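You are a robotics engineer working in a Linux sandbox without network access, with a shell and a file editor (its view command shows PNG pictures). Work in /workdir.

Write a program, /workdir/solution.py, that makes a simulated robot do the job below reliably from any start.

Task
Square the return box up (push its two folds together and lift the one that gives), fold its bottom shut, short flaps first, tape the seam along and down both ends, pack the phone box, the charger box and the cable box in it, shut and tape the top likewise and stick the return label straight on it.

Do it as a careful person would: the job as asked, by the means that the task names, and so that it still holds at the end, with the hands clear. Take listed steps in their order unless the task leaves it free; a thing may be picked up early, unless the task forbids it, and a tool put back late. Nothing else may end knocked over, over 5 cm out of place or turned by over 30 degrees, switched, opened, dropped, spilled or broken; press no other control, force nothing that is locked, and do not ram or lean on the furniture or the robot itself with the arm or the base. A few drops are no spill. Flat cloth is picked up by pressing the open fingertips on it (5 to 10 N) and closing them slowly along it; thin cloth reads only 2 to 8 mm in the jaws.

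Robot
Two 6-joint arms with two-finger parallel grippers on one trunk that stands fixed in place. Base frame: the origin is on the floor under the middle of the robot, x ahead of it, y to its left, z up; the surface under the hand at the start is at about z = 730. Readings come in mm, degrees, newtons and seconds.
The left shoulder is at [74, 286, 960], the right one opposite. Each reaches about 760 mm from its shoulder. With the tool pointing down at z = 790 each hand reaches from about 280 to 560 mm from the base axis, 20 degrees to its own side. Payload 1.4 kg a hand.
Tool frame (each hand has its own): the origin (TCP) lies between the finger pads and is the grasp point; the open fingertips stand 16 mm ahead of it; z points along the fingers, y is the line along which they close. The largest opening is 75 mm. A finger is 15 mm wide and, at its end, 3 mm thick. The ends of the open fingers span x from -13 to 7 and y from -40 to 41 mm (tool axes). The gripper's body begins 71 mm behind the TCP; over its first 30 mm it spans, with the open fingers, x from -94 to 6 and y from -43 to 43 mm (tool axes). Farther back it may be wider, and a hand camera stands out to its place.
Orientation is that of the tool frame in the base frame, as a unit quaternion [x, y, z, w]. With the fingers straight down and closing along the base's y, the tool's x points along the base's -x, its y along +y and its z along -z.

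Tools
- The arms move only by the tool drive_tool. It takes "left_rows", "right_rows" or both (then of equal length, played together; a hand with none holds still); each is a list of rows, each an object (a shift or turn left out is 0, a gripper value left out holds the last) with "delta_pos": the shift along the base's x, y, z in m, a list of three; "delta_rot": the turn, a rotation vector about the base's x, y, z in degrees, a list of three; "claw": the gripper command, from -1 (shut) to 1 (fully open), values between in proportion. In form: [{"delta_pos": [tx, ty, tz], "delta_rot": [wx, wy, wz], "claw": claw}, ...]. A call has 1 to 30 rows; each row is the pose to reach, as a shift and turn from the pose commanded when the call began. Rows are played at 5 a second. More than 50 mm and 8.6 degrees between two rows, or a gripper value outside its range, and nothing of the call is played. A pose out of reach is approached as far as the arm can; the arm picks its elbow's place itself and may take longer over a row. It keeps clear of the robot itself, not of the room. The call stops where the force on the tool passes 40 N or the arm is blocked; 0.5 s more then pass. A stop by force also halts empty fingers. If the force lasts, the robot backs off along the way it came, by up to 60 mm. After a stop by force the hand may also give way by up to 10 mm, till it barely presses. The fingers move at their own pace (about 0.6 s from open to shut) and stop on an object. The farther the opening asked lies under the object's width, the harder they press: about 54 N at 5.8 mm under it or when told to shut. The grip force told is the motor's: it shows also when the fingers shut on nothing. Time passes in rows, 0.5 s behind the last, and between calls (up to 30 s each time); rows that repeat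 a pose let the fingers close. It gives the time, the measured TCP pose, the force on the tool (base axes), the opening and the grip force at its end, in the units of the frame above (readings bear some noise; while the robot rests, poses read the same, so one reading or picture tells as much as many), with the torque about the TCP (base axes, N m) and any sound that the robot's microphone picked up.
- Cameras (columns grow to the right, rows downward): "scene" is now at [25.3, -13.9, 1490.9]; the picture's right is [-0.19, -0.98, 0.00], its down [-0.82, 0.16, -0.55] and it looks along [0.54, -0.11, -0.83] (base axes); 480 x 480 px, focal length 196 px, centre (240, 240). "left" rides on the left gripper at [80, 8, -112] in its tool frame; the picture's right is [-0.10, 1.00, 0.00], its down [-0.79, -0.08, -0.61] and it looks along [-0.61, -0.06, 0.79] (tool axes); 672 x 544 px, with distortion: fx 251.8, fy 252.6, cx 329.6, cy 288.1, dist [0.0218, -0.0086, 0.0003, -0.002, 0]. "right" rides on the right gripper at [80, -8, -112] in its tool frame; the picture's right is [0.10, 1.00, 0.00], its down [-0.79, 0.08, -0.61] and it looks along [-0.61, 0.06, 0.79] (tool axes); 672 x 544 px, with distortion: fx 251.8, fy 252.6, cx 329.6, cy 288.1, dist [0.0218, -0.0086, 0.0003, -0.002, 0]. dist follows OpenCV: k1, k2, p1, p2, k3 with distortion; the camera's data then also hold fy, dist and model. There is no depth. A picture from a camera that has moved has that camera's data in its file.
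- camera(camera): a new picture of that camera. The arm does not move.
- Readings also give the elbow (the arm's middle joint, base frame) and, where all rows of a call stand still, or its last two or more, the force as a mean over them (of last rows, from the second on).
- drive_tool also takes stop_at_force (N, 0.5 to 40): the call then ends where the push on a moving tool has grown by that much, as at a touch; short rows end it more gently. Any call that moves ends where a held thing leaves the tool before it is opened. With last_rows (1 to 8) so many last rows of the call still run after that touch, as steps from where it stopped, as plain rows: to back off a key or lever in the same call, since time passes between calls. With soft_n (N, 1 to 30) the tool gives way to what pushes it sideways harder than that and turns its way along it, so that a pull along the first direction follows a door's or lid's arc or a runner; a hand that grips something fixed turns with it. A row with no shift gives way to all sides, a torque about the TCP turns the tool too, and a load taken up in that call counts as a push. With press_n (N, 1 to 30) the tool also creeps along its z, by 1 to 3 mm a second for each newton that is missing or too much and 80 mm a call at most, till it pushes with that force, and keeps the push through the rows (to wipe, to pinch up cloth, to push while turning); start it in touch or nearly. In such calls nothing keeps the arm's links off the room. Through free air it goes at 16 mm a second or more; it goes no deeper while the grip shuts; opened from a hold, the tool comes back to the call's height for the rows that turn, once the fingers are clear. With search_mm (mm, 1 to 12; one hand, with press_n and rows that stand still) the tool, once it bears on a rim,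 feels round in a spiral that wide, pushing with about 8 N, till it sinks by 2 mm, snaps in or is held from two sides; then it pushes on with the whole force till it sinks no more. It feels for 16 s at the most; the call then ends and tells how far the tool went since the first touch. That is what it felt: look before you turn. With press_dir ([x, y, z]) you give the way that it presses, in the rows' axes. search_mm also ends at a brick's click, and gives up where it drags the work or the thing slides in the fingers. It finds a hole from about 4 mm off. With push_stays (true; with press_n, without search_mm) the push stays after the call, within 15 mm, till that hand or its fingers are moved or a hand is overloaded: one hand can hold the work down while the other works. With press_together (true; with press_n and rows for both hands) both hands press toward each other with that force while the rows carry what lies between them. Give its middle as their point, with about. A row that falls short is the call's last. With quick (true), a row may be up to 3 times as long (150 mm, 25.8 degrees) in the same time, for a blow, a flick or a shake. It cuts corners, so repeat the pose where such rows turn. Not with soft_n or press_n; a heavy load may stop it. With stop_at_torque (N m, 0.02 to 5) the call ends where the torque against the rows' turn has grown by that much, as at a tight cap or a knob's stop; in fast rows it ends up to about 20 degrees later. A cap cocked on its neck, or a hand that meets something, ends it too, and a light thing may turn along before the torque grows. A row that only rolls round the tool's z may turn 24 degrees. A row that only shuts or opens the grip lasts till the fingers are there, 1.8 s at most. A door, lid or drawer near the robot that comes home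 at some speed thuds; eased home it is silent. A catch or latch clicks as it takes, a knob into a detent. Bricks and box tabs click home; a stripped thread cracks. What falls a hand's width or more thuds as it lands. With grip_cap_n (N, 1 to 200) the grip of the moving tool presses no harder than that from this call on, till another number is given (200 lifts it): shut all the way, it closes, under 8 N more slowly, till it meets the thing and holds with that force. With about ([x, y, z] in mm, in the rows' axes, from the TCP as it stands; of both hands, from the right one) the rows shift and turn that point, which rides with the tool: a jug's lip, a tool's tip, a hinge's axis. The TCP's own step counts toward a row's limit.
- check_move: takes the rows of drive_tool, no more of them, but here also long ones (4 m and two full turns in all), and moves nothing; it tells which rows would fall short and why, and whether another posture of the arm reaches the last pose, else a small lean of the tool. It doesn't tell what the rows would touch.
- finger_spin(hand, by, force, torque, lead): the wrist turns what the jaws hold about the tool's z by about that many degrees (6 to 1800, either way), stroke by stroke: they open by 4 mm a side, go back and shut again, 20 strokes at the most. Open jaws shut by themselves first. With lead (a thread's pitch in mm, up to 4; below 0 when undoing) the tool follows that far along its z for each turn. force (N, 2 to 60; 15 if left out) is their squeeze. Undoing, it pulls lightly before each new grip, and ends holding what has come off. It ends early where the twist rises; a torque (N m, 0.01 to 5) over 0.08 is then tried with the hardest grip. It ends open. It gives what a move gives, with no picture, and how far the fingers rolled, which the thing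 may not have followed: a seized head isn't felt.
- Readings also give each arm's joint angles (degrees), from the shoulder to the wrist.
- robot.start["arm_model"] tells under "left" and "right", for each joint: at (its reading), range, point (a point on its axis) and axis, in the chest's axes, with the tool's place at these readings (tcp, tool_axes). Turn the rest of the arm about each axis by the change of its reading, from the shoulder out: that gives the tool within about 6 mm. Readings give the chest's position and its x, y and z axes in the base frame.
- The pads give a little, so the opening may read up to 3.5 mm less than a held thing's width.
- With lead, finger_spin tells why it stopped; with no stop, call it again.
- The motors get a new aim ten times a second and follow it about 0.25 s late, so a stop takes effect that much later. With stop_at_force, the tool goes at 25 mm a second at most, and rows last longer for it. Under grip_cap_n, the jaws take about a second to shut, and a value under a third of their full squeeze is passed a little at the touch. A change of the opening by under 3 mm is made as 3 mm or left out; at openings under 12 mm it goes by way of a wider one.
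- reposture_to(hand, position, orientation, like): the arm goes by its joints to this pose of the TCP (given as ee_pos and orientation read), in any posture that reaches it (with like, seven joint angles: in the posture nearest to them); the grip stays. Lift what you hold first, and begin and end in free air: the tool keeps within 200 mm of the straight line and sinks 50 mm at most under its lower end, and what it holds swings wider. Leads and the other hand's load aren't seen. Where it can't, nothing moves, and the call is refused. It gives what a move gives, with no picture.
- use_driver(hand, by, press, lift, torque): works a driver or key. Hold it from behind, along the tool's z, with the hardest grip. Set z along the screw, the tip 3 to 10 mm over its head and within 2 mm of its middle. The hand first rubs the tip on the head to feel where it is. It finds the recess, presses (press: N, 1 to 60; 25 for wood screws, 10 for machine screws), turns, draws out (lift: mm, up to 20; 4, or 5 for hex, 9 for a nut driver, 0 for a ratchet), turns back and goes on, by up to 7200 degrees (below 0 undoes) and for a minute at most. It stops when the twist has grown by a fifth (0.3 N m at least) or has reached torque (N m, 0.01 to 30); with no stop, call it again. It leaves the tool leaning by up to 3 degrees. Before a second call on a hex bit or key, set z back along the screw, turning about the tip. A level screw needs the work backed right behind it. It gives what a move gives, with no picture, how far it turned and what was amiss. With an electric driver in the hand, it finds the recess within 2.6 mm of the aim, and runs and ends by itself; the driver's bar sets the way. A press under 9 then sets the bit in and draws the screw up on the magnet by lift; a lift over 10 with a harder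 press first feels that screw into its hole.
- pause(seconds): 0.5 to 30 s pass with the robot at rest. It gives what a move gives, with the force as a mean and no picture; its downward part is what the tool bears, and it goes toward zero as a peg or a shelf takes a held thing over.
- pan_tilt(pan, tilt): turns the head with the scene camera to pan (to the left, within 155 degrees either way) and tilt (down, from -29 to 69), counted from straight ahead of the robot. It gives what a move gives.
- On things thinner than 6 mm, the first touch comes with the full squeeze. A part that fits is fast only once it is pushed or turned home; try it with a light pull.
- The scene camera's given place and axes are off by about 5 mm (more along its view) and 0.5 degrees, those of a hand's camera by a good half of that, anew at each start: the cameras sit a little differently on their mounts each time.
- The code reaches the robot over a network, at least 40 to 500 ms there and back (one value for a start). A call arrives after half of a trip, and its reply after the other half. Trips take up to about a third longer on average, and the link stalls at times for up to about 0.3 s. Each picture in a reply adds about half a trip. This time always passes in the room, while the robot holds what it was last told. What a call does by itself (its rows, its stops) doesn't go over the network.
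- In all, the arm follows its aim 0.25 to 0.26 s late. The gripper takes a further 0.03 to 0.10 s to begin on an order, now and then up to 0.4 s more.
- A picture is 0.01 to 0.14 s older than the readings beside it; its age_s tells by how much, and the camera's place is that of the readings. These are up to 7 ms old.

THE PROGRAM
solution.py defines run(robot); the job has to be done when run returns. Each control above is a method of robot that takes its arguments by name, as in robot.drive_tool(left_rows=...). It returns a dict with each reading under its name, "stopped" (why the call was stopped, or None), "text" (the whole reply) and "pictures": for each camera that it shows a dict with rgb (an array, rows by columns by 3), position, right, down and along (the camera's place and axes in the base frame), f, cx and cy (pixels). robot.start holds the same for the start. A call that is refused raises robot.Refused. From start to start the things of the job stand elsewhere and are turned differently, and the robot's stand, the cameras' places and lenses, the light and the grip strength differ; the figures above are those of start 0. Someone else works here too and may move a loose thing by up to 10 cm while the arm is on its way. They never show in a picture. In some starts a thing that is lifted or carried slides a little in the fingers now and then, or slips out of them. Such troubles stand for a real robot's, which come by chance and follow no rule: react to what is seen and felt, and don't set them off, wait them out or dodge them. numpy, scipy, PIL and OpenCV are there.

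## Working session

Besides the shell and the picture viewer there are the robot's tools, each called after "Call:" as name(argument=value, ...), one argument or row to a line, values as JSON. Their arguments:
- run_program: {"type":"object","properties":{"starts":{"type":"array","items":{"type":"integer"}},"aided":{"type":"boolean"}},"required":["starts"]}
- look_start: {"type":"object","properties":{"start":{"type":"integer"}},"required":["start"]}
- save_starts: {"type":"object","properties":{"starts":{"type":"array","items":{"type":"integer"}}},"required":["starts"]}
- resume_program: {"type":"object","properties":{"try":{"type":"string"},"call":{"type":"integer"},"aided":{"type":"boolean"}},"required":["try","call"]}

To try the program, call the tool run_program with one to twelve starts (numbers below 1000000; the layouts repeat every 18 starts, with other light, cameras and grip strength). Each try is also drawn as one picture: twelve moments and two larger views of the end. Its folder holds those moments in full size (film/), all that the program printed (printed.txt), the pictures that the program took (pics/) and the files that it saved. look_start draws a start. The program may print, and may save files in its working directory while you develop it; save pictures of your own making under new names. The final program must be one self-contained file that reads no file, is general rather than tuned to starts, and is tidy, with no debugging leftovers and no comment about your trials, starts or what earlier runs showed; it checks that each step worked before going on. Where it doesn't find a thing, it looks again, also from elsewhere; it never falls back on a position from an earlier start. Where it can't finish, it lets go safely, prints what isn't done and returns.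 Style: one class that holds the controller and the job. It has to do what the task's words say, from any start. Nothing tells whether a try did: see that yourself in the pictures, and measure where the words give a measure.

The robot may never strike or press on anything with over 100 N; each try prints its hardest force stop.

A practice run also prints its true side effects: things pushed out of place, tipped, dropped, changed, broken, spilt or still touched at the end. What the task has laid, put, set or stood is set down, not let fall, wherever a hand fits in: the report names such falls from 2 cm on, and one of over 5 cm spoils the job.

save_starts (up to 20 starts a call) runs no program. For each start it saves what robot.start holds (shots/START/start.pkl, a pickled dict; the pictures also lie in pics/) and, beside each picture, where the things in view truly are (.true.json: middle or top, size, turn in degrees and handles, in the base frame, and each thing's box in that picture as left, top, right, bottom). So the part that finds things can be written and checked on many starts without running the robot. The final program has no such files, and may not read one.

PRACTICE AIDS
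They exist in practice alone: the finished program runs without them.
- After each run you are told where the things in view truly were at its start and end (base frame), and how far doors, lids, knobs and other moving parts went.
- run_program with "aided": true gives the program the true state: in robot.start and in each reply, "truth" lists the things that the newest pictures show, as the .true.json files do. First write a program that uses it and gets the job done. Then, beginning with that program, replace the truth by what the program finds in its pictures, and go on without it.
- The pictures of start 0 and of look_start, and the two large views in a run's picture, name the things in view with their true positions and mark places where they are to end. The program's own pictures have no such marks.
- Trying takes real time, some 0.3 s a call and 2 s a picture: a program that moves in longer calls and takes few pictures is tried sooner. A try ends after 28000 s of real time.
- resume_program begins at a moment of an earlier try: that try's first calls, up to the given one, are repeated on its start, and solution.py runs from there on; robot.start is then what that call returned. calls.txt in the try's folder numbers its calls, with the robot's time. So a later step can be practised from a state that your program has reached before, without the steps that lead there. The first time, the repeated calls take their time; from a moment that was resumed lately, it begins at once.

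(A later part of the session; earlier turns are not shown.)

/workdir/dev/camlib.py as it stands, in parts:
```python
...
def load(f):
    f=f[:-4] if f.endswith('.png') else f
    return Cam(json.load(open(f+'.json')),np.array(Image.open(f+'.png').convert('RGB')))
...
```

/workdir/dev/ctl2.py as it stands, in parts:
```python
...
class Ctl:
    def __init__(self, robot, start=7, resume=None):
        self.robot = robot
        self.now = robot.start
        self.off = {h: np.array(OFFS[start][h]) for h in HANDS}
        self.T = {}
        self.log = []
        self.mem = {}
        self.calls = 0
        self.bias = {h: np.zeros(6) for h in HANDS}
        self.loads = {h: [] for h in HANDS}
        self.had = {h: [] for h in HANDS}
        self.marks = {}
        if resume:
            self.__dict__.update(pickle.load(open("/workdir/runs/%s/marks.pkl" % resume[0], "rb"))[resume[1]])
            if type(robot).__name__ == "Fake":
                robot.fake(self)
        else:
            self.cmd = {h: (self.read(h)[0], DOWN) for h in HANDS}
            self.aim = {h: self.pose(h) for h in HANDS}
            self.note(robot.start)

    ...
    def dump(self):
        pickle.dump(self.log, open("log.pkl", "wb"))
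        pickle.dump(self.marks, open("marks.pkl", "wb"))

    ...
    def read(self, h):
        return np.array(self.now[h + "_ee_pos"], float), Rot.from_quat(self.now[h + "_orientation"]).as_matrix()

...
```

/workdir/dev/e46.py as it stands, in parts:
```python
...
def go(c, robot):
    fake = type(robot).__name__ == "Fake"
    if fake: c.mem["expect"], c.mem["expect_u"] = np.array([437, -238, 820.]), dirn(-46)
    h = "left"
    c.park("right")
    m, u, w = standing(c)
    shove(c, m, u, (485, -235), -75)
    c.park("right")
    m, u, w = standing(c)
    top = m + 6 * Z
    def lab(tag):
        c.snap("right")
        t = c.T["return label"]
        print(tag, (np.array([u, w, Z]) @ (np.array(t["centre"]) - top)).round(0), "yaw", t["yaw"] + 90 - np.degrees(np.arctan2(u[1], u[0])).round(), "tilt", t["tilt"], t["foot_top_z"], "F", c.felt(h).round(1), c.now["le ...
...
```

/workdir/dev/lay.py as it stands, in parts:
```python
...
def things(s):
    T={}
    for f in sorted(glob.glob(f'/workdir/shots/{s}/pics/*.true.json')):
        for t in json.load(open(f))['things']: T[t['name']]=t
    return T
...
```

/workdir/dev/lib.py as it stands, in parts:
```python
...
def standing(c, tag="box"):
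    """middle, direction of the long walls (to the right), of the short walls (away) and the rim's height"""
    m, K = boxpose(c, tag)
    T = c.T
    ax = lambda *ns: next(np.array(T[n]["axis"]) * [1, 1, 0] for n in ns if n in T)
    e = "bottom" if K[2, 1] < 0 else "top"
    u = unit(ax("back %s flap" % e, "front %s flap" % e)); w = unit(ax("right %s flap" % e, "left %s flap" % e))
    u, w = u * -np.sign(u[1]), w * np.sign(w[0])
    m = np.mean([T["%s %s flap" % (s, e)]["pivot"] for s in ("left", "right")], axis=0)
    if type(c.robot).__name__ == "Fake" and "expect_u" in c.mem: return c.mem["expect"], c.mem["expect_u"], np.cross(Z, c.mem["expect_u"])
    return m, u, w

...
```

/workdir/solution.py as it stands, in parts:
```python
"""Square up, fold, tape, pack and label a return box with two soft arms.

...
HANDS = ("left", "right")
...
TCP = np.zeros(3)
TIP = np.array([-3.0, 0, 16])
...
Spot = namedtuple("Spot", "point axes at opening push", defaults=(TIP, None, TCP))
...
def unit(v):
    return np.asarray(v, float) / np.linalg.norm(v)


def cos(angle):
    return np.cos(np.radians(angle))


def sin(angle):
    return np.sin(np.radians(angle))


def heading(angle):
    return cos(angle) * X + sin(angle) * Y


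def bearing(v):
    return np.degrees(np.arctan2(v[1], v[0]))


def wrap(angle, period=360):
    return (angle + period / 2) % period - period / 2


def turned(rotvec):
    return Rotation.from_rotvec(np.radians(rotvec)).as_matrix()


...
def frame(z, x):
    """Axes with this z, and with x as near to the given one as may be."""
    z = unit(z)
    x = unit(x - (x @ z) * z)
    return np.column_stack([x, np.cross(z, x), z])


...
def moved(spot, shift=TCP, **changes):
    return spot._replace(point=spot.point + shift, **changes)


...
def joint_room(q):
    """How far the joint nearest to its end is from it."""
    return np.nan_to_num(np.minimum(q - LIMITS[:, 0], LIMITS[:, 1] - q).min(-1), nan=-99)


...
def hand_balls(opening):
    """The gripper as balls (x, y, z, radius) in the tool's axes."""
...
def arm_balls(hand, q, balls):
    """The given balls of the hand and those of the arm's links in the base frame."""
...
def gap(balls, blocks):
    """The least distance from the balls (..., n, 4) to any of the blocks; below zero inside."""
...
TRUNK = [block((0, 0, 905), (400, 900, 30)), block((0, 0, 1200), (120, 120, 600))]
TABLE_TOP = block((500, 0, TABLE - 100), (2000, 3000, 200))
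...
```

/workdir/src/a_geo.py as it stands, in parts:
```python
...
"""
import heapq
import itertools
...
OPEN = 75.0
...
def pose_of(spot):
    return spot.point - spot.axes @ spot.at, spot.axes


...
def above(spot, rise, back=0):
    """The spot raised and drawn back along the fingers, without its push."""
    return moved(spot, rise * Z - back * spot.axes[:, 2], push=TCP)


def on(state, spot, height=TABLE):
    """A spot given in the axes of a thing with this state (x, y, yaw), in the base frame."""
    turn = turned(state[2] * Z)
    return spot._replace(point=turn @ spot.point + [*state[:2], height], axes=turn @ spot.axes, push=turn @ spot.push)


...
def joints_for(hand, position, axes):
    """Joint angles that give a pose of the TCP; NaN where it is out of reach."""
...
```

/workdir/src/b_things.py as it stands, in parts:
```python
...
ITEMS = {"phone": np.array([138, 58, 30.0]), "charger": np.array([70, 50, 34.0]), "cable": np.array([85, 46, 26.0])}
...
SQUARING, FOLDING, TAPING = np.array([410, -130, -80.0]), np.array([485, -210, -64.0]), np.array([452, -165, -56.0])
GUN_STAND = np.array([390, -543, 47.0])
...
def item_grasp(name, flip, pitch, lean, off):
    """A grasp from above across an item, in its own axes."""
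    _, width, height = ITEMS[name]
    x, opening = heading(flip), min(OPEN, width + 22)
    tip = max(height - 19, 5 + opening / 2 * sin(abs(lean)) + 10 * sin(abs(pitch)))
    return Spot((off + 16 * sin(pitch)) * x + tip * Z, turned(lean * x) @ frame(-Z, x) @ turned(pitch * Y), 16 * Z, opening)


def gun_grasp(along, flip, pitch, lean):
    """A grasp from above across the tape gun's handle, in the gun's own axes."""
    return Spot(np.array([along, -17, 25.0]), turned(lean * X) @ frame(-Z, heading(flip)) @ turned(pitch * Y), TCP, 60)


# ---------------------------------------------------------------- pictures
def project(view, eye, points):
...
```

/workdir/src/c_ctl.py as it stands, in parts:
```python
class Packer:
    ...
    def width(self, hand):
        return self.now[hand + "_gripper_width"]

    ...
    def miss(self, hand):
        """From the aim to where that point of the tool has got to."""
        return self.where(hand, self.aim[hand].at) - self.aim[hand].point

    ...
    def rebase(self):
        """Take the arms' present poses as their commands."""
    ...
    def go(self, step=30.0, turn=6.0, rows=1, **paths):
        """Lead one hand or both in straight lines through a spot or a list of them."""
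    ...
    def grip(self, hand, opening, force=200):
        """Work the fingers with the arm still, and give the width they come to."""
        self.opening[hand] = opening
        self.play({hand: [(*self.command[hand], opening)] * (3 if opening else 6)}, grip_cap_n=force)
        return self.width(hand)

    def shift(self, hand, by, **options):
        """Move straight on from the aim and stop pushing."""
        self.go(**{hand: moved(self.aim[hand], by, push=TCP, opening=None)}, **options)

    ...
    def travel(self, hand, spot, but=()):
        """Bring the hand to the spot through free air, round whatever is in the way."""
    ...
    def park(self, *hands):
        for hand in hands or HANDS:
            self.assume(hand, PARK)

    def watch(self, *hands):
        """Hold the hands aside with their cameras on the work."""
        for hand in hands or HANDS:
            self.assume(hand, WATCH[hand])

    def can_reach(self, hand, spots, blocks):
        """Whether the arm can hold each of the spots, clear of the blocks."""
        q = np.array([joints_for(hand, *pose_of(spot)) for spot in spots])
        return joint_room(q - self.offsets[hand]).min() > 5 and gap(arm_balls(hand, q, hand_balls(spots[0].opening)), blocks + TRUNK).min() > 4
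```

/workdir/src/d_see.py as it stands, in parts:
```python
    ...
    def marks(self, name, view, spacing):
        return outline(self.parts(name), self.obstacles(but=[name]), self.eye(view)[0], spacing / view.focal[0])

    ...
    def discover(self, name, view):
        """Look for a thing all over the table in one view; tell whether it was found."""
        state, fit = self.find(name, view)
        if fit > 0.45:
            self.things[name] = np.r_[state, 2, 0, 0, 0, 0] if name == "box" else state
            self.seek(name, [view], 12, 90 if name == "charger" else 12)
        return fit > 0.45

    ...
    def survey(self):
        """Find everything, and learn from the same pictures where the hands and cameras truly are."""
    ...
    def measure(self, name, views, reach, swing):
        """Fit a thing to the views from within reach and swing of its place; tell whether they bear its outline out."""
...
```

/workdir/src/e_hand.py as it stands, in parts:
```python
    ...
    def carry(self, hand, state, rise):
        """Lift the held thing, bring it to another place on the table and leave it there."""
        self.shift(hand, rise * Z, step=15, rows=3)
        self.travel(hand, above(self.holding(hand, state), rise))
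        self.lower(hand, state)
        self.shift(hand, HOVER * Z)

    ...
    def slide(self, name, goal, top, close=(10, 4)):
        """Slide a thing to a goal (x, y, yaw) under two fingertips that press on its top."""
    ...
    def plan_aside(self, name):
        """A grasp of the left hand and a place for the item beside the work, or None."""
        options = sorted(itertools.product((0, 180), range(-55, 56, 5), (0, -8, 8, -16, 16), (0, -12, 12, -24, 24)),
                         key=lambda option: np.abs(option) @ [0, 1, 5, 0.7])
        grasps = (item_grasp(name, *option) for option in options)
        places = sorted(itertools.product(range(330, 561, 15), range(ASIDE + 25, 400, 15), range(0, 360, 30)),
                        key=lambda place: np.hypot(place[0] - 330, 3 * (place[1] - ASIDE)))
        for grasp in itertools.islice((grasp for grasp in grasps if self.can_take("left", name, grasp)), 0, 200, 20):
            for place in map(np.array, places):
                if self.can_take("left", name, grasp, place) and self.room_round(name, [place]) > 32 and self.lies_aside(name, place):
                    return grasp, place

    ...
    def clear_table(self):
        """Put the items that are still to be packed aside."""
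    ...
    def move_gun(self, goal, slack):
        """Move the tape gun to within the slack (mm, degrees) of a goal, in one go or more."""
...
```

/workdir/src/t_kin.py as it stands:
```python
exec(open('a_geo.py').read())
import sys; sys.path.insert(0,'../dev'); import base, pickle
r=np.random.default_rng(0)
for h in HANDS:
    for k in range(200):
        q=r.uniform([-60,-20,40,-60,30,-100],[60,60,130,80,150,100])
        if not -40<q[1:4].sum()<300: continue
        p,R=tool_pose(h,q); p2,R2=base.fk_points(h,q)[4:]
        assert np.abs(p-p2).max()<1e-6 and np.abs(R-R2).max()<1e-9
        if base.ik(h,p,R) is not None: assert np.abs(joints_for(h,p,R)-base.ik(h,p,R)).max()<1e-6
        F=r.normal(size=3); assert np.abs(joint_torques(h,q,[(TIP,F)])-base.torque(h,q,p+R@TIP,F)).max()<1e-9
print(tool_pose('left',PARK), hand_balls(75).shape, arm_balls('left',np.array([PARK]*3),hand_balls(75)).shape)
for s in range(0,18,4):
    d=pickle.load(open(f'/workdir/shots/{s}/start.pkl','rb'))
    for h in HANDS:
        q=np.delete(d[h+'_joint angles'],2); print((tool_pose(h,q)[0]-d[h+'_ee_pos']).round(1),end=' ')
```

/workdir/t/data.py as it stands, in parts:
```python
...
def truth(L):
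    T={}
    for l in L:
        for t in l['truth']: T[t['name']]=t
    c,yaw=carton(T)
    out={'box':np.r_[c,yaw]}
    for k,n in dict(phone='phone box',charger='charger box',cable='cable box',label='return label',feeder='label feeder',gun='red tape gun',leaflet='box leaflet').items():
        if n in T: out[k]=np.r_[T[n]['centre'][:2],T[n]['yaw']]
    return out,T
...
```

```bash
cd /workdir/src; python3 - <<'E'
def sub(f,a,b):
    s=open(f).read(); assert a in s,(f,a); open(f,'w').write(s.replace(a,b,1))
sub('b_things.py','''    tip = max(height - 19, 5 + opening / 2 * sin(abs(lean)) + 10 * sin(abs(pitch)))
''','''    tip = max(height - 19, 6 + opening / 2 * sin(abs(lean)) + 10 * sin(abs(pitch)))
''')
sub('e_hand.py','''        grasps = (item_grasp(name, *option) for option in options)
''','''        _, width, height = ITEMS[name]
        grasps = (item_grasp(name, *option) for option in options)
        grasps = (grasp for grasp in grasps if grasp.point[2] + abs(grasp.axes[2, 1]) * width / 2 < height - 11)
''')
sub('c_ctl.py','''        return joint_room(q - self.offsets[hand]).min() > 5 and gap(arm_balls(hand, q, hand_balls(spots[0].opening)), blocks + TRUNK).min() > 4''',
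'''        return (joint_room(q - self.offsets[hand]).min() > 5
                and gap(arm_balls(hand, q, hand_balls(spots[0].opening)), blocks + TRUNK + [TABLE_TOP]).min() > 4)''')
E
cat > f_box.py <<'E'

    # ------------------------------------------------------------ the box
    def expect(self, hand, limit, what):
        if np.linalg.norm(self.miss(hand)) > limit:
            raise RuntimeError(f"the {hand} hand lost {what}")

    def square_up(self):
        """Push the flat carton's two folds together and lift the right one over, till the carton stays open as a tube."""
        self.slide("box", SQUARING, 10)
        self.watch()
        self.look("box")
        flat = self.things["box"].copy()
        stop = Spot(-169 * X + 2 * Z, frame(sin(56) * X - cos(56) * Z, -Y), opening=0)
        fork = Spot(174 * X + 2 * Z, turned(-10 * Z) @ frame(-sin(48) * X - cos(48) * Z, -Y), TIP - 3 * Y, 6)

        def fold(angle, push=TCP):
            return on(flat, fork._replace(point=25 * X + 4 * Z + 140 * (cos(angle) * X + sin(angle) * Z), at=TIP + 5 * Y, push=push))

        self.travel("left", on(flat, moved(stop, -16 * X + 45 * Z)))
        self.travel("right", on(flat, moved(fork, 16 * X + 45 * Z)))
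        self.go(step=15, left=on(flat, moved(stop, -11 * X + 4 * Z)), right=on(flat, moved(fork, 11 * X + 5 * Z)))
        self.go(step=6, left=[on(flat, moved(stop, 3 * Z)), on(flat, stop)], right=[on(flat, moved(fork, 4 * Z)), on(flat, fork)])
        self.go(rows=4, left=on(flat, stop._replace(push=6 * X - 3 * Z)), right=on(flat, fork._replace(push=-6 * X - Z)))
        for angle, force in ((12, 10), (15, 14), (30, 12), (50, 7), (70, 5), (90, 4), (108, 4)):
            chord = force * unit((190 + 140 * cos(angle)) * X + 140 * sin(angle) * Z)
            self.go(step=10, rows=3, left=on(flat, stop._replace(push=chord[0] * X - 2.5 * Z)), right=fold(angle, -chord))
            self.note("sq", angle)
            if angle >= 30:
                self.expect("right", 30, "the carton's fold")
        self.go(rows=4, left=on(flat, stop), right=fold(110, -8 * Z))
        self.go(left=[on(flat, moved(stop, -40 * X + 12 * Z)), on(flat, moved(stop, -110 * X + 60 * Z)), on(flat, moved(stop, -150 * X + 130 * Z))])
        for angle, force in ((125, 6), (125, 4), (125, 2), (105, 1), (95, 0)):
            self.go(step=10, rows=3, right=fold(angle, -force * Z))
        self.shift("right", 60 * heading(flat[2]) + 40 * Z, step=10)
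        self.things["box"][:4] = *(flat[:2] - 62 * heading(flat[2])[:2]), flat[2], 83
        self.watch()
        self.look("box")

    def stand_up(self, goal):
        """Pinch the lying box's upper near flap, hang the box from it and stand it at the goal with that end up."""
        state = self.things["box"].copy()
        deep, swivel = (50, -22) if self.bottom_shut else (116, 0)
        hinge = 70 * cos(state[3]) * X - 46 * Y + (6 + 140 * sin(state[3])) * Z

        def tool(pitch):
            return frame(cos(pitch) * Y - sin(pitch) * Z, X) @ turned(swivel * Y)

        def arc(angle, pitch=80, rise=0):
            return on(goal, Spot(np.hypot(144, 104 + deep) * (sin(angle) * Y + cos(angle) * Z) - 72 * Y + rise * Z, tool(pitch), TCP, None, 0.6 * Z))

        axes, droop = tool(38), state[7]
        edge = hinge - 70 * (cos(droop) * Y + sin(droop) * Z) - 2 * Z
        bite = Spot(edge + 12 * axes[:, 2] + 16 * axes[:, 1] * np.sign(axes[2, 1]), axes, TCP, 56)
        self.travel("right", on(state, above(bite, 10, 45)))
        self.go(step=15, right=on(state, bite))
        lifted = Spot(hinge - 43 * Y + 60 * Z, axes, TCP, 0)
        self.grip("right", 56, 40)
        self.go(rows=8, right=on(state, lifted))
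        self.note("bite")
        if not 1 < self.grip("right", 0, 40) < 8:
            raise RuntimeError("the fingers missed the flap")
        hung = Spot(lifted.point + 20 * Y + (25 if self.bottom_shut else 55) * Z, tool(48), TCP, None, 1.3 * Z)
        self.go(step=12, right=on(state, hung))
        self.go(step=15, turn=4, right=arc(6, 78, 15)._replace(push=1.3 * Z))
        self.go(step=10, right=[arc(angle) for angle in np.linspace(6, np.degrees(np.arctan2(144, 104 + deep)), 4)])
        self.go(rows=2, right=self.aim["right"]._replace(push=TCP))
        self.grip("right", 26)
        self.stance, self.things["box"] = "standing", np.r_[goal, 90, 0, 0, 0, 0]
        self.go(right=on(goal, Spot(62 * Y + (149 + deep) * Z, tool(68), TCP)))
        self.watch()
        self.look("box")
E
cat > g_job.py <<'E'

    # ------------------------------------------------------------ the job
    def note(self, *what):
        pass
E
cat > ../t/devtail.py <<'E'


import pickle, copy, time, traceback, glob
np.set_printoptions(suppress=True, linewidth=220, precision=1)
NAMES = dict(phone='phone box', charger='charger box', cable='cable box', label='return label', gun='red tape gun', leaflet='box leaflet')


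class Counting:
    def __init__(s, robot):
        s.r, s.n, s.T, s.start, s.Refused = robot, 0, {}, robot.start, robot.Refused
    def __getattr__(s, name):
        def call(**k):
            r = getattr(s.r, name)(**k)
            s.n += 1
            s.last = r
            for t in r.get("truth") or []:
                s.T[t["name"].replace("return box ", "")] = dict(t, n=s.n)
            return r
        return call


def ints(v):
    return " ".join("%d" % round(x) if np.isfinite(x) else "?" for x in np.ravel(v))


class Dev(Packer):
    gauge = None
    def __init__(self, robot):
        super().__init__(Counting(robot))
        self.marks_, self.log_ = {}, []
    def state_(self):
        return {k: v for k, v in self.__dict__.items() if k not in ("robot", "marks_", "log_")}
    def mark(self, name):
        self.now = {k: v for k, v in self.now.items() if k not in ("pictures", "truth")}
        self.marks_[name] = copy.deepcopy((self.state_(), self.robot.n, self.robot.T))
        print("MARK", name, self.robot.n, "t%.0f" % self.now["time"])
    def resume(self, run, name):
        state, self.robot.n, self.robot.T = pickle.load(open(glob.glob("/workdir/runs/%s_*/marks.pkl" % run)[0], "rb"))[name]
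        self.__dict__.update(state)
    def note(self, *what):
        if LOUD: print("  ", *what, *["%s[%s] w%.1f" % (h[0], ints(self.miss(h)), self.width(h)) for h in HANDS])
    def picture(self, camera):
        view = super().picture(camera)
        self.now = {k: v for k, v in self.now.items() if k not in ("pictures", "truth")}
        self.log_.append(dict(camera=camera, pic=self.robot.last["pictures"][camera], n=self.robot.n, state=copy.deepcopy(self.state_())))
        return view
    def to_mine(self, p):
        p = np.array(p, float)
        return p if self.gauge is None else turned(self.gauge[2] * Z) @ p + [*self.gauge[:2], 0]
    def truth(self, name, since=0):
        T = {k: t for k, t in self.robot.T.items() if t["n"] > since}
        g = 0 if self.gauge is None else self.gauge[2]
        if name != "box":
            t = T.get(NAMES[name])
            return np.r_[self.to_mine(t["centre"])[:2], t["yaw"] + g] if t else np.full(3, np.nan)
        H = {k: (self.to_mine(t["pivot"]), t["now"]) for k, t in T.items() if "flap" in k and "pivot" in t}
        end = "top" if self.bottom_shut else "bottom"
        P = lambda s: np.mean([H[k][0] for k in ("%s top flap" % s, "%s bottom flap" % s) if k in H] or [np.full(3, np.nan)], 0)
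        F = lambda s: H.get("%s %s flap" % (s, end), (0, np.nan))[1]
        if self.stance == "standing":
            E = lambda s: H.get("%s %s flap" % (s, end), (P(s),))[0]
            sides = sorted(("left", "right"), key=lambda s: -E(s)[1]) + sorted(("front", "back"), key=lambda s: E(s) @ heading(self.things["box"][2] + 90))
            u, w = E(sides[1]) - E(sides[0]), E(sides[3]) - E(sides[2])
            return np.r_[np.nanmean([E(sides[0]) + u / 2, E(sides[2]) + w / 2], 0)[:2], bearing(u), wrap(bearing(w) - bearing(u)), [F(s) for s in sides]]
        u, w = P("right") - P("left"), P("back") - P("front")
        return np.r_[(P("left") + u / 2)[:2], bearing(u), np.degrees(np.arctan2(w[2], w @ unit(u))), [F(s) for s in ("left", "right", "front", "back")]]
    def calibrate(self, views):
        tally = super().calibrate(views)
        names = [n for n in ("phone", "charger", "cable", "label") if n in self.things and np.isfinite(self.truth(n)[0])]
        if names:
            A, B = np.array([self.truth(n)[:2] for n in names + ["box"]]), np.array([self.things[n][:2] for n in names + ["box"]])
            ok = np.linalg.norm(A - B, axis=1) < 30
            a, b = (A[ok] - A[ok].mean(0)) @ [1, 1j], (B[ok] - B[ok].mean(0)) @ [1, 1j]
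            turn = np.degrees(np.angle((b * a.conj()).sum()))
            self.gauge = np.r_[B[ok].mean(0) - turned(turn * Z)[:2, :2] @ A[ok].mean(0), turn]
            print("gauge", self.gauge, "share %.2f" % np.divide(*sum(tally.values()).sum(0)))
        return tally
    def look(self, name, *a, **k):
        n, first, err, before = self.robot.n, len(self.log_), None, self.things[name].copy()
        try:
            return super().look(name, *a, **k)
        except RuntimeError as e:
            err = e
            raise
        finally:
            t, s = self.truth(name, n), self.things[name]
            for l in self.log_[first:]:
                l.update(name=name, truth=t, found=s.copy(), first=first, T=copy.deepcopy({k: v for k, v in self.robot.T.items() if v["n"] > n}))
            d = s[:len(t)] - t
            d[2] = wrap(d[2], 360 if name == "gun" else 180)
            if LOUD or err or np.nanmax(np.r_[0, np.abs(d[:3])]) > 5:
                print("look#%d" % first, name, "FAIL" if err else "", ints(s), "| err", ints(d), "| exp", ints((before - s)[:3]), "| %.2f %d" % self.share)
    def recover(self, trouble):
        print("TROUBLE", self.robot.n, trouble, [f.lineno for f in traceback.extract_tb(trouble.__traceback__)][-3:])
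        if not RETRY: raise KeyboardInterrupt
        return super().recover(trouble)


def run(robot):
    p = Dev(robot)
    if RESUME: p.resume(*RESUME)
    try:
        script(p)
    except (Exception, KeyboardInterrupt) as e:
        print("ERR", p.robot.n, repr(e), [(f.name, f.lineno) for f in traceback.extract_tb(e.__traceback__)][1:][-5:])
    finally:
        pickle.dump(p.marks_, open("marks.pkl", "wb"))
        for l in p.log_: l["pic"] = dict(l["pic"], rgb=cv2.imencode(".png", np.asarray(l["pic"]["rgb"], np.uint8))[1])
        pickle.dump(p.log_, open("log.pkl", "wb"))
        print("end", p.robot.n, "t%.0f" % p.now["time"], "cpu %.0f" % time.process_time())

E
cat > ../mk <<'E'
#!/bin/bash
# mk [script]: build solution.py, with a dev script or plain
cd /workdir
if [ -n "$1" ]; then cat src/[a-y]_*.py t/devtail.py t/$1.py > solution.py; else cat src/[a-z]_*.py | grep -v 'self.note(\|self.share' > solution.py; fi
python3 -m py_compile solution.py && wc -l solution.py
E
chmod +x ../mk; rm t_kin.py; cd ..; cat > t/s1.py <<'E'
RESUME, LOUD, RETRY = None, True, False
def script(p):
    p.survey(); p.home = p.things["gun"].copy(); p.mark("surveyed")
    p.clear_table(); p.park("left"); p.mark("cleared")
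    p.slide("box", SQUARING, 10); p.mark("slid")
    p.move_gun(GUN_STAND.copy(), (20, 8)); p.mark("gun")
    p.square_up(); p.mark("squared")
    p.stand_up(FOLDING); p.mark("standing")
E
./mk s1; cd t; python3 plan.py '(4,5,9,10,17)'; df -h /workdir | tail -1; du -sh ../runs
```

```text
1250 solution.py
4 pho [ 0 11] [0 0]-> [330 230 180] cha [12 19] [44  5]-> [465 200 270] cab [0 7] [0 0]-> [495 290 330] slide box r 17 [ 410 -130  -80] room 39 lean 0 gun [-48  25] [0 0]-> [ 390 -543   47] gun [-48  25] [0 0]-> [ 473 -407    5]  t4
5 pho [ 0 11] [0 0]-> [330 200 180] cha [ 3 15] [10  0]-> [465 200  90] slide cable r 17 [491   1 -82] room 22 lean 20 cab [4 9] [15  0]-> [555 215  90] slide box r 17 [ 410 -130  -80] room 25 lean 0 ERR the tape gun is out of reach t4
9 pho [ 0 11] [0 0]-> [330 200   0] cha [ 1 15] [5 8]-> [465 200 270] cab [10 12] [37  0]-> [360 290   0] slide box r 17 [ 410 -130  -80] room 73 lean 0 gun [-48  25] [5 0]-> [ 390 -543   47] gun [-48  25] [5 0]-> [ 526 -542    5]  t3
10 pho [ 0 11] [0 0]-> [330 200   0] cha [ 0 15] [0 0]-> [465 200  90] cab [12 14] [-44   0]-> [555 215  90] slide box r 17 [ 410 -130  -80] room 49 lean 0 gun [-48  25] [28  0]-> [ 390 -543   47] gun [-48  25] [28  0]-> [ 556 -660   -3]  t2
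17 pho [-11  13] [-40   0]-> [330 230  90] cha [ 0 15] [0 0]-> [420 200  90] cab [3 8] [10  0]-> [525 185   0] slide box r 17 [ 410 -130  -80] room 15 lean 0 gun [-48  25] [0 0]-> [ 390 -543   47] gun [-48  25] [0 0]-> [ 429 -562   -5]  t2
/dev/vda        252G  2.8G   79G   4% /
1.4G	../runs
```

```bash
cd /workdir/src; python3 - <<'E'
def sub(f,a,b):
    s=open(f).read(); assert a in s,(f,a); open(f,'w').write(s.replace(a,b,1))
sub('b_things.py','''    return Spot(np.array([along, -17, 25.0]), turned''','''    return Spot(np.array([along, -17, 25 + 30 * sin(abs(lean))]), turned''')
E
cd ../t; python3 plan.py '(5,)'; cd ..; ./mk s1
```

```text
5 pho [ 0 11] [0 0]-> [330 200 180] cha [ 3 15] [10  0]-> [465 200  90] slide cable r 17 [491   1 -82] room 22 lean 20 cab [4 9] [15  0]-> [555 215  90] slide box r 17 [ 410 -130  -80] room 25 lean 0 gun [-48  31] [ 28 -10]-> [ 390 -543   47] gun [-48  31] [ 28 -10]-> [ 530 -660   28]  t3
1250 solution.py
```

Call:
run_program(
  starts=[7],
  aided=true,
)

```text
start 7: the program crashed; ended at 130 s after 57 calls; force stops 0; side effects: none; picture: runs/091_start7/film.png
truly, at the start (base frame, mm): return box middle [505.0, -211.0, 732.0], turned -106.0 degrees; phone box middle [645.0, 193.0, 745.0], turned 156.0 degrees; return box inside top [467.0, -199.0, 803.0], turned -106.0 degrees; charger box middle [359.0, 53.0, 747.0], turned -37.0 degrees; cable box middle [525.0, 16.0, 743.0], turned -146.0 degrees; return label middle [647.0, 22.0, 805.0], turned -92.0 degrees; return box front bottom flap middle [427.0, -188.0, 732.0], turned to 0.0 degrees (shut 90.0, open 0.0); return box left bottom flap middle [438.0, -165.0, 738.0], turned to 0.0 degrees (shut 90.0, open 0.0); return box back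 bottom flap middle [388.0, -322.0, 741.0], turned to 0.0 degrees (shut 90.0, open 0.0); return box left wall middle [512.0, -187.0, 738.0], turned to 2.0 degrees (shut 90.0, open 0.0); return box back wall middle [466.0, -345.0, 741.0], turned to 178.0 degrees (shut 90.0, open 0.0); return box left top flap middle [587.0, -209.0, 738.0], turned to 0.0 degrees (shut 90.0, open 0.0); return box front top flap middle [583.0, -234.0, 732.0], turned to 0.0 degrees (shut 90.0, open 0.0); return box back top flap middle [544.0, -368.0, 741.0], turned to 0.0 degrees (shut 90.0, open 0.0); label feeder middle [673.0, 21.0, 767.0], turned -92.0 degrees
truly, at the end (base frame, mm): return box middle [505.0, -211.0, 732.0], turned -106.0 degrees; phone box middle [357.0, 201.0, 745.0], turned 180.0 degrees; return box inside top [467.0, -199.0, 803.0], turned -106.0 degrees; charger box middle [360.0, 53.0, 747.0], turned -39.0 degrees; cable box middle [525.0, 16.0, 743.0], turned -146.0 degrees; return label middle [647.0, 22.0, 805.0], turned -92.0 degrees; return box left bottom flap middle [438.0, -165.0, 738.0], turned to 0.0 degrees (shut 90.0, open 0.0); return box front bottom flap middle [427.0, -188.0, 732.0], turned to 0.0 degrees (shut 90.0, open 0.0); return box left wall middle [512.0, -187.0, 738.0], turned to 2.0 degrees (shut 90.0, open 0.0); label feeder middle [673.0, 21.0, 767.0], turned -92.0 degrees; return box left top flap middle [587.0, -209.0, 738.0], turned to 0.0 degrees (shut 90.0, open 0.0); return box front top flap middle [583.0, -234.0, 732.0], turned to 0.0 degrees (shut 90.0, open 0.0); return box back bottom flap middle [388.0, -322.0, 741.0], turned to 0.0 degrees (shut 90.0, open 0.0); return box right bottom flap middle [384.0, -347.0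, 734.0], turned to -0.0 degrees (shut 90.0, open 0.0); red tape gun middle [504.0, -579.0, 759.0], turned -5.0 degrees; return box back wall middle [466.0, -345.0, 741.0], turned to 178.0 degrees (shut 90.0, open 0.0)
truly, parts that move: return box front bottom flap turns from 90 (shut) to 0 (open) degrees: 0 at the start, 0 to 0 on the way, 0 at the end; return box left bottom flap turns from 90 (shut) to 0 (open) degrees: 0 at the start, 0 to 0 on the way, 0 at the end; return box back bottom flap turns from 90 (shut) to 0 (open) degrees: 0 at the start, 0 to 0 on the way, 0 at the end; return box left wall turns from 90 (shut) to 0 (open) degrees: 2 at the start, 2 to 2 on the way, 2 at the end; return box back wall turns from 90 (shut) to 0 (open) degrees: 178 at the start, 178 to 178 on the way, 178 at the end; return box left top flap turns from 90 (shut) to 0 (open) degrees: 0 at the start, 0 to 0 on the way, 0 at the end; return box front top flap turns from 90 (shut) to 0 (open) degrees: 0 at the start, 0 to 0 on the way, 0 at the end; return box back top flap turns from 90 (shut) to 0 (open) degrees: 0 at the start, 0 to 0 on the way, 0 at the end
gauge [  2.9 -19.1   2.2] share 0.89
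MARK surveyed 38 t88
look#15 phone  643 194 -24 | err 3 -4 -2 | exp -2 1 0 | 1.00 78
look#16 phone  356 202 0 | err 3 7 -2 | exp 4 -2 0 | 0.81 80
look#17 charger  358 51 -37 | err -1 4 -2 | exp 0 4 0 | 1.00 58
ERR 57 RuntimeError('stopped in row 4 (left hand): the held thing left the tool; the commanded pose is now the measured one') [('set_aside', 1008), ('carry', 921), ('shift', 495), ('go', 449), ('play', 477)]
Traceback (most recent call last):
  File "solution.py", line 1238, in run
    pickle.dump(p.marks_, open("marks.pkl", "wb"))
    ~~~~~~~~~~~^^^^^^^^^^^^^^^^^^^^^^^^^^^^^^^^^^^
_pickle.PicklingError: Can't pickle <class '<run_path>.Spot'>: import of module '<run_path>' failed
```

```bash
cd /workdir/src; cat > g_job.py <<'E'

    # ------------------------------------------------------------ the job
    def insist(self, step, *arguments, tries=4):
        """Do a step; where it goes wrong, get clear, look everything over and do it again."""
        for attempt in range(tries):
            try:
                if attempt:
                    self.review()
                return step(*arguments)
            except RuntimeError as trouble:
                self.recover(trouble)
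                if attempt == tries - 1:
                    raise

    def recover(self, trouble):
        """Take the hands off the work, and put what they carry back where it came from."""
        self.rebase()
        for hand in HANDS:
            with contextlib.suppress(RuntimeError):
                if not self.held[hand] and self.opening[hand] < self.width(hand) + 1:
                    self.grip(hand, min(OPEN, self.width(hand) + 22))
                rest = self.aim[hand]
                retreats = [above(rest, rise, back) for rise, back in ((50, 0),) * bool(self.held[hand]) + ((25, 55), (0, 55), (40, 0), (0, 25))]
                self.go(step=15, **{hand: next((spot for spot in retreats if joint_room(joints_for(hand, *pose_of(spot))) > 4), rest)})
        for hand in HANDS:
            with contextlib.suppress(RuntimeError):
                if self.held[hand]:
                    self.carry(hand, self.held[hand].source, 30)

    def review(self):
        """Look the table over for whatever may have moved."""
        self.park()
        view = self.picture("scene")
        loose = [name for name in (*ITEMS, "gun") if name in self.things]
        lost = {}
        for name in loose:
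            lost[name] = self.things[name].copy()
            if self.measure(name, [view], 10, 8):
                del lost[name]
            else:
                del self.things[name]
        for name, state in lost.items():
            if not self.discover(name, view):
                self.things[name] = state

    def note(self, *what):
        pass
E
sed -i 's/^import heapq/import contextlib\nimport heapq/' a_geo.py
cd ..; python3 - <<'E'
def sub(f,a,b):
    s=open(f).read(); assert a in s,(f,a); open(f,'w').write(s.replace(a,b,1))
sub('t/devtail.py','''np.set_printoptions''','''import sys, types
sys.modules["devspot"] = types.ModuleType("devspot"); sys.modules["devspot"].Spot = Spot; Spot.__module__ = "devspot"
np.set_printoptions''')
sub('t/devtail.py','''for n in ("phone", "charger", "cable", "label") if''','''for n in ("phone", "charger", "cable", "label", "gun") if''')
sub('t/devtail.py','''names + ["box"]]), np.array([self.things[n][:2] for n in names + ["box"]])''','''names]), np.array([self.things[n][:2] for n in names])''')
E
cat > t/s1.py <<'E'
RESUME, LOUD, RETRY = None, True, True
def script(p):
    p.survey(); p.home = p.things["gun"].copy(); p.mark("surveyed")
    p.insist(p.clear_table); p.park("left"); p.mark("cleared")
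    p.insist(p.slide, "box", SQUARING, 10); p.mark("slid")
    p.insist(p.move_gun, GUN_STAND.copy(), (20, 8)); p.mark("gun")
    p.square_up(); p.mark("squared")
    p.stand_up(FOLDING); p.mark("standing")
E
./mk s1
```

```text
1296 solution.py
```

Call:
run_program(
  starts=[7],
  aided=true,
)

```text
start 7: the program ran to its end; ended at 560 s after 348 calls; force stops 0; side effects: none; picture: runs/092_start7/film.png
truly, at the start (base frame, mm): return box middle [505.0, -211.0, 732.0], turned -106.0 degrees; phone box middle [645.0, 193.0, 745.0], turned 156.0 degrees; return box inside top [467.0, -199.0, 803.0], turned -106.0 degrees; charger box middle [359.0, 53.0, 747.0], turned -37.0 degrees; cable box middle [525.0, 16.0, 743.0], turned -146.0 degrees; return label middle [647.0, 22.0, 805.0], turned -92.0 degrees; return box front bottom flap middle [427.0, -188.0, 732.0], turned to 0.0 degrees (shut 90.0, open 0.0); return box left bottom flap middle [438.0, -165.0, 738.0], turned to 0.0 degrees (shut 90.0, open 0.0); return box back bottom flap middle [388.0, -322.0, 741.0], turned to 0.0 degrees (shut 90.0, open 0.0); return box left wall middle [512.0, -187.0, 738.0], turned to 2.0 degrees (shut 90.0, open 0.0); return box back wall middle [466.0, -345.0, 741.0], turned to 178.0 degrees (shut 90.0, open 0.0); return box left top flap middle [587.0, -209.0, 738.0], turned to 0.0 degrees (shut 90.0, open 0.0); return box front top flap middle [583.0, -234.0, 732.0], turned to 0.0 degrees (shut 90.0, open 0.0); return box back top flap middle [544.0, -368.0, 741.0], turned to 0.0 degrees (shut 90.0, open 0.0); label feeder middle [673.0, 21.0, 767.0], turned -92.0 degrees
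truly, at the end (base frame, mm): return box middle [411.0, -71.0, 732.0], turned -87.0 degrees; phone box middle [357.0, 201.0, 745.0], turned 180.0 degrees; return box inside top [372.0, -73.0, 803.0], turned -87.0 degrees; charger box middle [500.0, 197.0, 747.0], turned 0.0 degrees; cable box middle [332.0, 288.0, 743.0], turned -1.0 degrees; return label middle [647.0, 22.0, 805.0], turned -92.0 degrees; return box back wall middle [418.0, -211.0, 741.0], turned to 178.0 degrees (shut 90.0, open 0.0); return box left wall middle [410.0, -46.0, 738.0], turned to 2.0 degrees (shut 90.0, open 0.0); return box back bottom flap middle [336.0, -215.0, 741.0], turned to 0.0 degrees (shut 90.0, open 0.0); return box back top flap middle [499.0, -207.0, 741.0], turned to 0.0 degrees (shut 90.0, open 0.0); return box front bottom flap middle [330.0, -75.0, 732.0], turned to 0.1 degrees (shut 90.0, open 0.0); return box left bottom flap middle [333.0, -50.0, 738.0], turned to 0.0 degrees (shut 90.0, open 0.0); return box front top flap middle [493.0, -68.0, 732.0], turned to 0.0 degrees (shut 90.0, open 0.0); return box left top flap middle [488.0, -43.0, 738.0], turned to 0.0 degrees (shut 90.0, open 0.0); label feeder middle [673.0, 21.0, 767.0], turned -92.0 degrees; box leaflet middle [776.0, -274.0, 863.0], turned -89.0 degrees
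truly, parts that move: return box front bottom flap turns from 90 (shut) to 0 (open) degrees: 0 at the start, 0 to 0.1 on the way, 0.1 at the end; return box left bottom flap turns from 90 (shut) to 0 (open) degrees: 0 at the start, 0 to 0 on the way, 0 at the end; return box back bottom flap turns from 90 (shut) to 0 (open) degrees: 0 at the start, 0 to 0 on the way, 0 at the end; return box left wall turns from 90 (shut) to 0 (open) degrees: 2 at the start, 2 to 2 on the way, 2 at the end; return box back wall turns from 90 (shut) to 0 (open) degrees: 178 at the start, 178 to 178 on the way, 178 at the end; return box left top flap turns from 90 (shut) to 0 (open) degrees: 0 at the start, 0 to 0 on the way, 0 at the end; return box front top flap turns from 90 (shut) to 0 (open) degrees: 0 at the start, 0 to 0 on the way, 0 at the end; return box back top flap turns from 90 (shut) to 0 (open) degrees: 0 at the start, 0 to 0 on the way, 0 at the end
| err ? ? ? ? 0 ? 0 0 | exp -5 10 8 | 1.00 156
look#66 box  416 -142 -89 2 0 0 0 0 | err ? ? ? ? 0 ? 0 0 | exp -1 2 0 | 0.99 154
look#68 box  415 -140 -88 2 0 0 0 0 | err ? ? ? ? 0 ? 0 0 | exp -5 10 8 | 0.99 157
TROUBLE 204 the box does not slide to its place [1137, 954]
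look#71 box  416 -140 -88 2 0 0 0 0 | err ? ? ? ? 0 ? 0 0 | exp 0 1 0 | 0.97 152
look#73 box  415 -139 -88 2 0 0 0 0 | err ? ? ? ? 0 ? 0 0 | exp -5 9 8 | 0.99 157
look#75 box  416 -141 -89 2 0 0 0 0 | err ? ? ? ? 0 ? 0 0 | exp -1 2 0 | 0.98 156
look#77 box  415 -139 -88 2 0 0 0 0 | err ? ? ? ? 0 ? 0 0 | exp -5 9 8 | 0.99 157
look#79 box  416 -141 -88 2 0 0 0 0 | err ? ? ? ? 0 ? 0 0 | exp -1 2 0 | 0.97 155
look#81 box  415 -140 -88 2 0 0 0 0 | err ? ? ? ? 0 ? 0 0 | exp -5 10 8 | 0.98 158
look#83 box  415 -141 -88 2 0 0 0 0 | err ? ? ? ? 0 ? 0 0 | exp 0 2 0 | 0.97 155
look#85 box  415 -139 -88 2 0 0 0 0 | err ? ? ? ? 0 ? 0 0 | exp -5 9 8 | 0.99 156
look#87 box  416 -141 -88 2 0 0 0 0 | err ? ? ? ? 0 ? 0 0 | exp 0 2 0 | 0.97 153
look#89 box  415 -139 -88 2 0 0 0 0 | err ? ? ? ? 0 ? 0 0 | exp -5 9 8 | 0.99 158
look#91 box  416 -141 -88 2 0 0 0 0 | err ? ? ? ? 0 ? 0 0 | exp -1 2 0 | 0.98 155
look#93 box  415 -139 -88 2 0 0 0 0 | err ? ? ? ? 0 ? 0 0 | exp -5 9 8 | 1.00 155
TROUBLE 273 the box does not slide to its place [1137, 954]
look#96 box  415 -140 -88 2 0 0 0 0 | err ? ? ? ? 0 ? 0 0 | exp -1 1 0 | 0.97 153
look#98 box  415 -139 -88 2 0 0 0 0 | err ? ? ? ? 0 ? 0 0 | exp -5 9 8 | 0.99 155
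look#100 box  415 -140 -88 2 0 0 0 0 | err ? ? ? ? 0 ? 0 0 | exp -1 2 0 | 0.99 154
look#102 box  414 -139 -87 2 0 0 0 0 | err ? ? ? ? 0 ? 0 0 | exp -4 9 7 | 0.98 157
look#104 box  416 -140 -88 2 0 0 0 0 | err ? ? ? ? 0 ? 0 0 | exp -1 2 0 | 0.98 155
look#106 box  415 -139 -87 2 0 0 0 0 | err ? ? ? ? 0 ? 0 0 | exp -5 9 7 | 0.98 155
look#108 box  415 -140 -87 2 0 0 0 0 | err ? ? ? ? 0 ? 0 0 | exp 0 1 0 | 0.99 154
look#110 box  414 -139 -87 2 0 0 0 0 | err ? ? ? ? 0 ? 0 0 | exp -4 9 7 | 0.98 157
look#112 box  415 -140 -87 2 0 0 0 0 | err ? ? ? ? 0 ? 0 0 | exp -1 2 0 | 0.98 155
look#114 box  414 -138 -87 2 0 0 0 0 | err ? ? ? ? 0 ? 0 0 | exp -4 8 7 | 0.98 155
look#116 box  415 -140 -87 2 0 0 0 0 | err ? ? ? ? 0 ? 0 0 | exp -1 2 0 | 0.99 155
look#118 box  414 -139 -87 2 0 0 0 0 | err ? ? ? ? 0 ? 0 0 | exp -4 9 7 | 0.98 156
TROUBLE 342 the box does not slide to its place [1137, 954]
ERR 348 RuntimeError('the box does not slide to its place') [('script', 1293), ('insist', 1137), ('slide', 954)]
end 348 t560 cpu 34
```

```bash
cd /workdir; head -32 runs/092_start7/printed.txt | cut -c1-150
```

```text
gauge [-1.5 -0.9  0.4] share 0.89
MARK surveyed 38 t87
look#15 phone  644 194 -24 | err 2 -3 0 | exp -2 1 0 | 1.00 78
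look#16 phone  357 202 0 | err 3 -1 0 | exp 3 -2 0 | 1.00 80
look#17 charger  358 51 -37 | err 1 -3 0 | exp 0 4 0 | 1.00 58
look#18 charger  498 200 0 | err 1 0 0 | exp -3 0 0 | 1.00 58
look#19 cable  520 15 -146 | err -3 -3 0 | exp 3 2 0 | 0.78 60
look#20 cable  330 290 -1 | err 1 1 0 | exp 0 0 1 | 1.00 62
MARK cleared 75 t172
look#21 box  485 -276 -106 2 0 0 0 0 | err ? ? ? ? 0 ? 0 0 | exp -1 -1 0 | 0.96 142
look#23 box  417 -142 -92 2 0 0 0 0 | err ? ? ? ? 0 ? 0 0 | exp -7 12 12 | 0.99 159
look#25 box  417 -143 -92 2 0 0 0 0 | err ? ? ? ? 0 ? 0 0 | exp 0 2 0 | 0.99 153
look#27 box  416 -141 -91 2 0 0 0 0 | err ? ? ? ? 0 ? 0 0 | exp -6 11 11 | 0.99 159
look#29 box  417 -143 -91 2 0 0 0 0 | err ? ? ? ? 0 ? 0 0 | exp -1 2 0 | 0.99 152
look#31 box  416 -141 -89 2 0 0 0 0 | err ? ? ? ? 0 ? 0 0 | exp -6 11 9 | 0.98 159
look#33 box  416 -142 -90 2 0 0 0 0 | err ? ? ? ? 0 ? 0 0 | exp 0 1 0 | 0.98 153
look#35 box  416 -140 -89 2 0 0 0 0 | err ? ? ? ? 0 ? 0 0 | exp -6 10 9 | 0.99 155
look#37 box  416 -142 -90 2 0 0 0 0 | err ? ? ? ? 0 ? 0 0 | exp -1 2 0 | 0.98 156
look#39 box  416 -140 -89 2 0 0 0 0 | err ? ? ? ? 0 ? 0 0 | exp -6 10 9 | 1.00 157
look#41 box  417 -142 -90 2 0 0 0 0 | err ? ? ? ? 0 ? 0 0 | exp -1 2 0 | 0.99 153
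look#43 box  416 -140 -89 2 0 0 0 0 | err ? ? ? ? 0 ? 0 0 | exp -6 10 9 | 1.00 157
TROUBLE 135 the box does not slide to its place [1137, 954]
look#46 box  416 -141 -89 2 0 0 0 0 | err ? ? ? ? 0 ? 0 0 | exp 0 1 0 | 0.99 154
look#48 box  416 -140 -89 2 0 0 0 0 | err ? ? ? ? 0 ? 0 0 | exp -6 10 9 | 0.99 157
look#50 box  416 -142 -89 2 0 0 0 0 | err ? ? ? ? 0 ? 0 0 | exp 0 2 0 | 0.99 154
look#52 box  415 -140 -89 2 0 0 0 0 | err ? ? ? ? 0 ? 0 0 | exp -5 10 9 | 0.99 156
look#54 box  416 -142 -89 2 0 0 0 0 | err ? ? ? ? 0 ? 0 0 | exp 0 2 0 | 0.99 155
look#56 box  416 -140 -89 2 0 0 0 0 | err ? ? ? ? 0 ? 0 0 | exp -6 10 9 | 1.00 160
look#58 box  416 -142 -89 2 0 0 0 0 | err ? ? ? ? 0 ? 0 0 | exp 0 1 0 | 0.99 156
look#60 box  415 -140 -89 2 0 0 0 0 | err ? ? ? ? 0 ? 0 0 | exp -5 10 9 | 0.99 157
look#62 box  416 -142 -89 2 0 0 0 0 | err ? ? ? ? 0 ? 0 0 | exp -1 2 0 | 0.99 152
look#64 box  415 -140 -88 2 0 0 0 0 | err ? ? ? ? 0 ? 0 0 | exp -5 10 8 | 1.00 156
```

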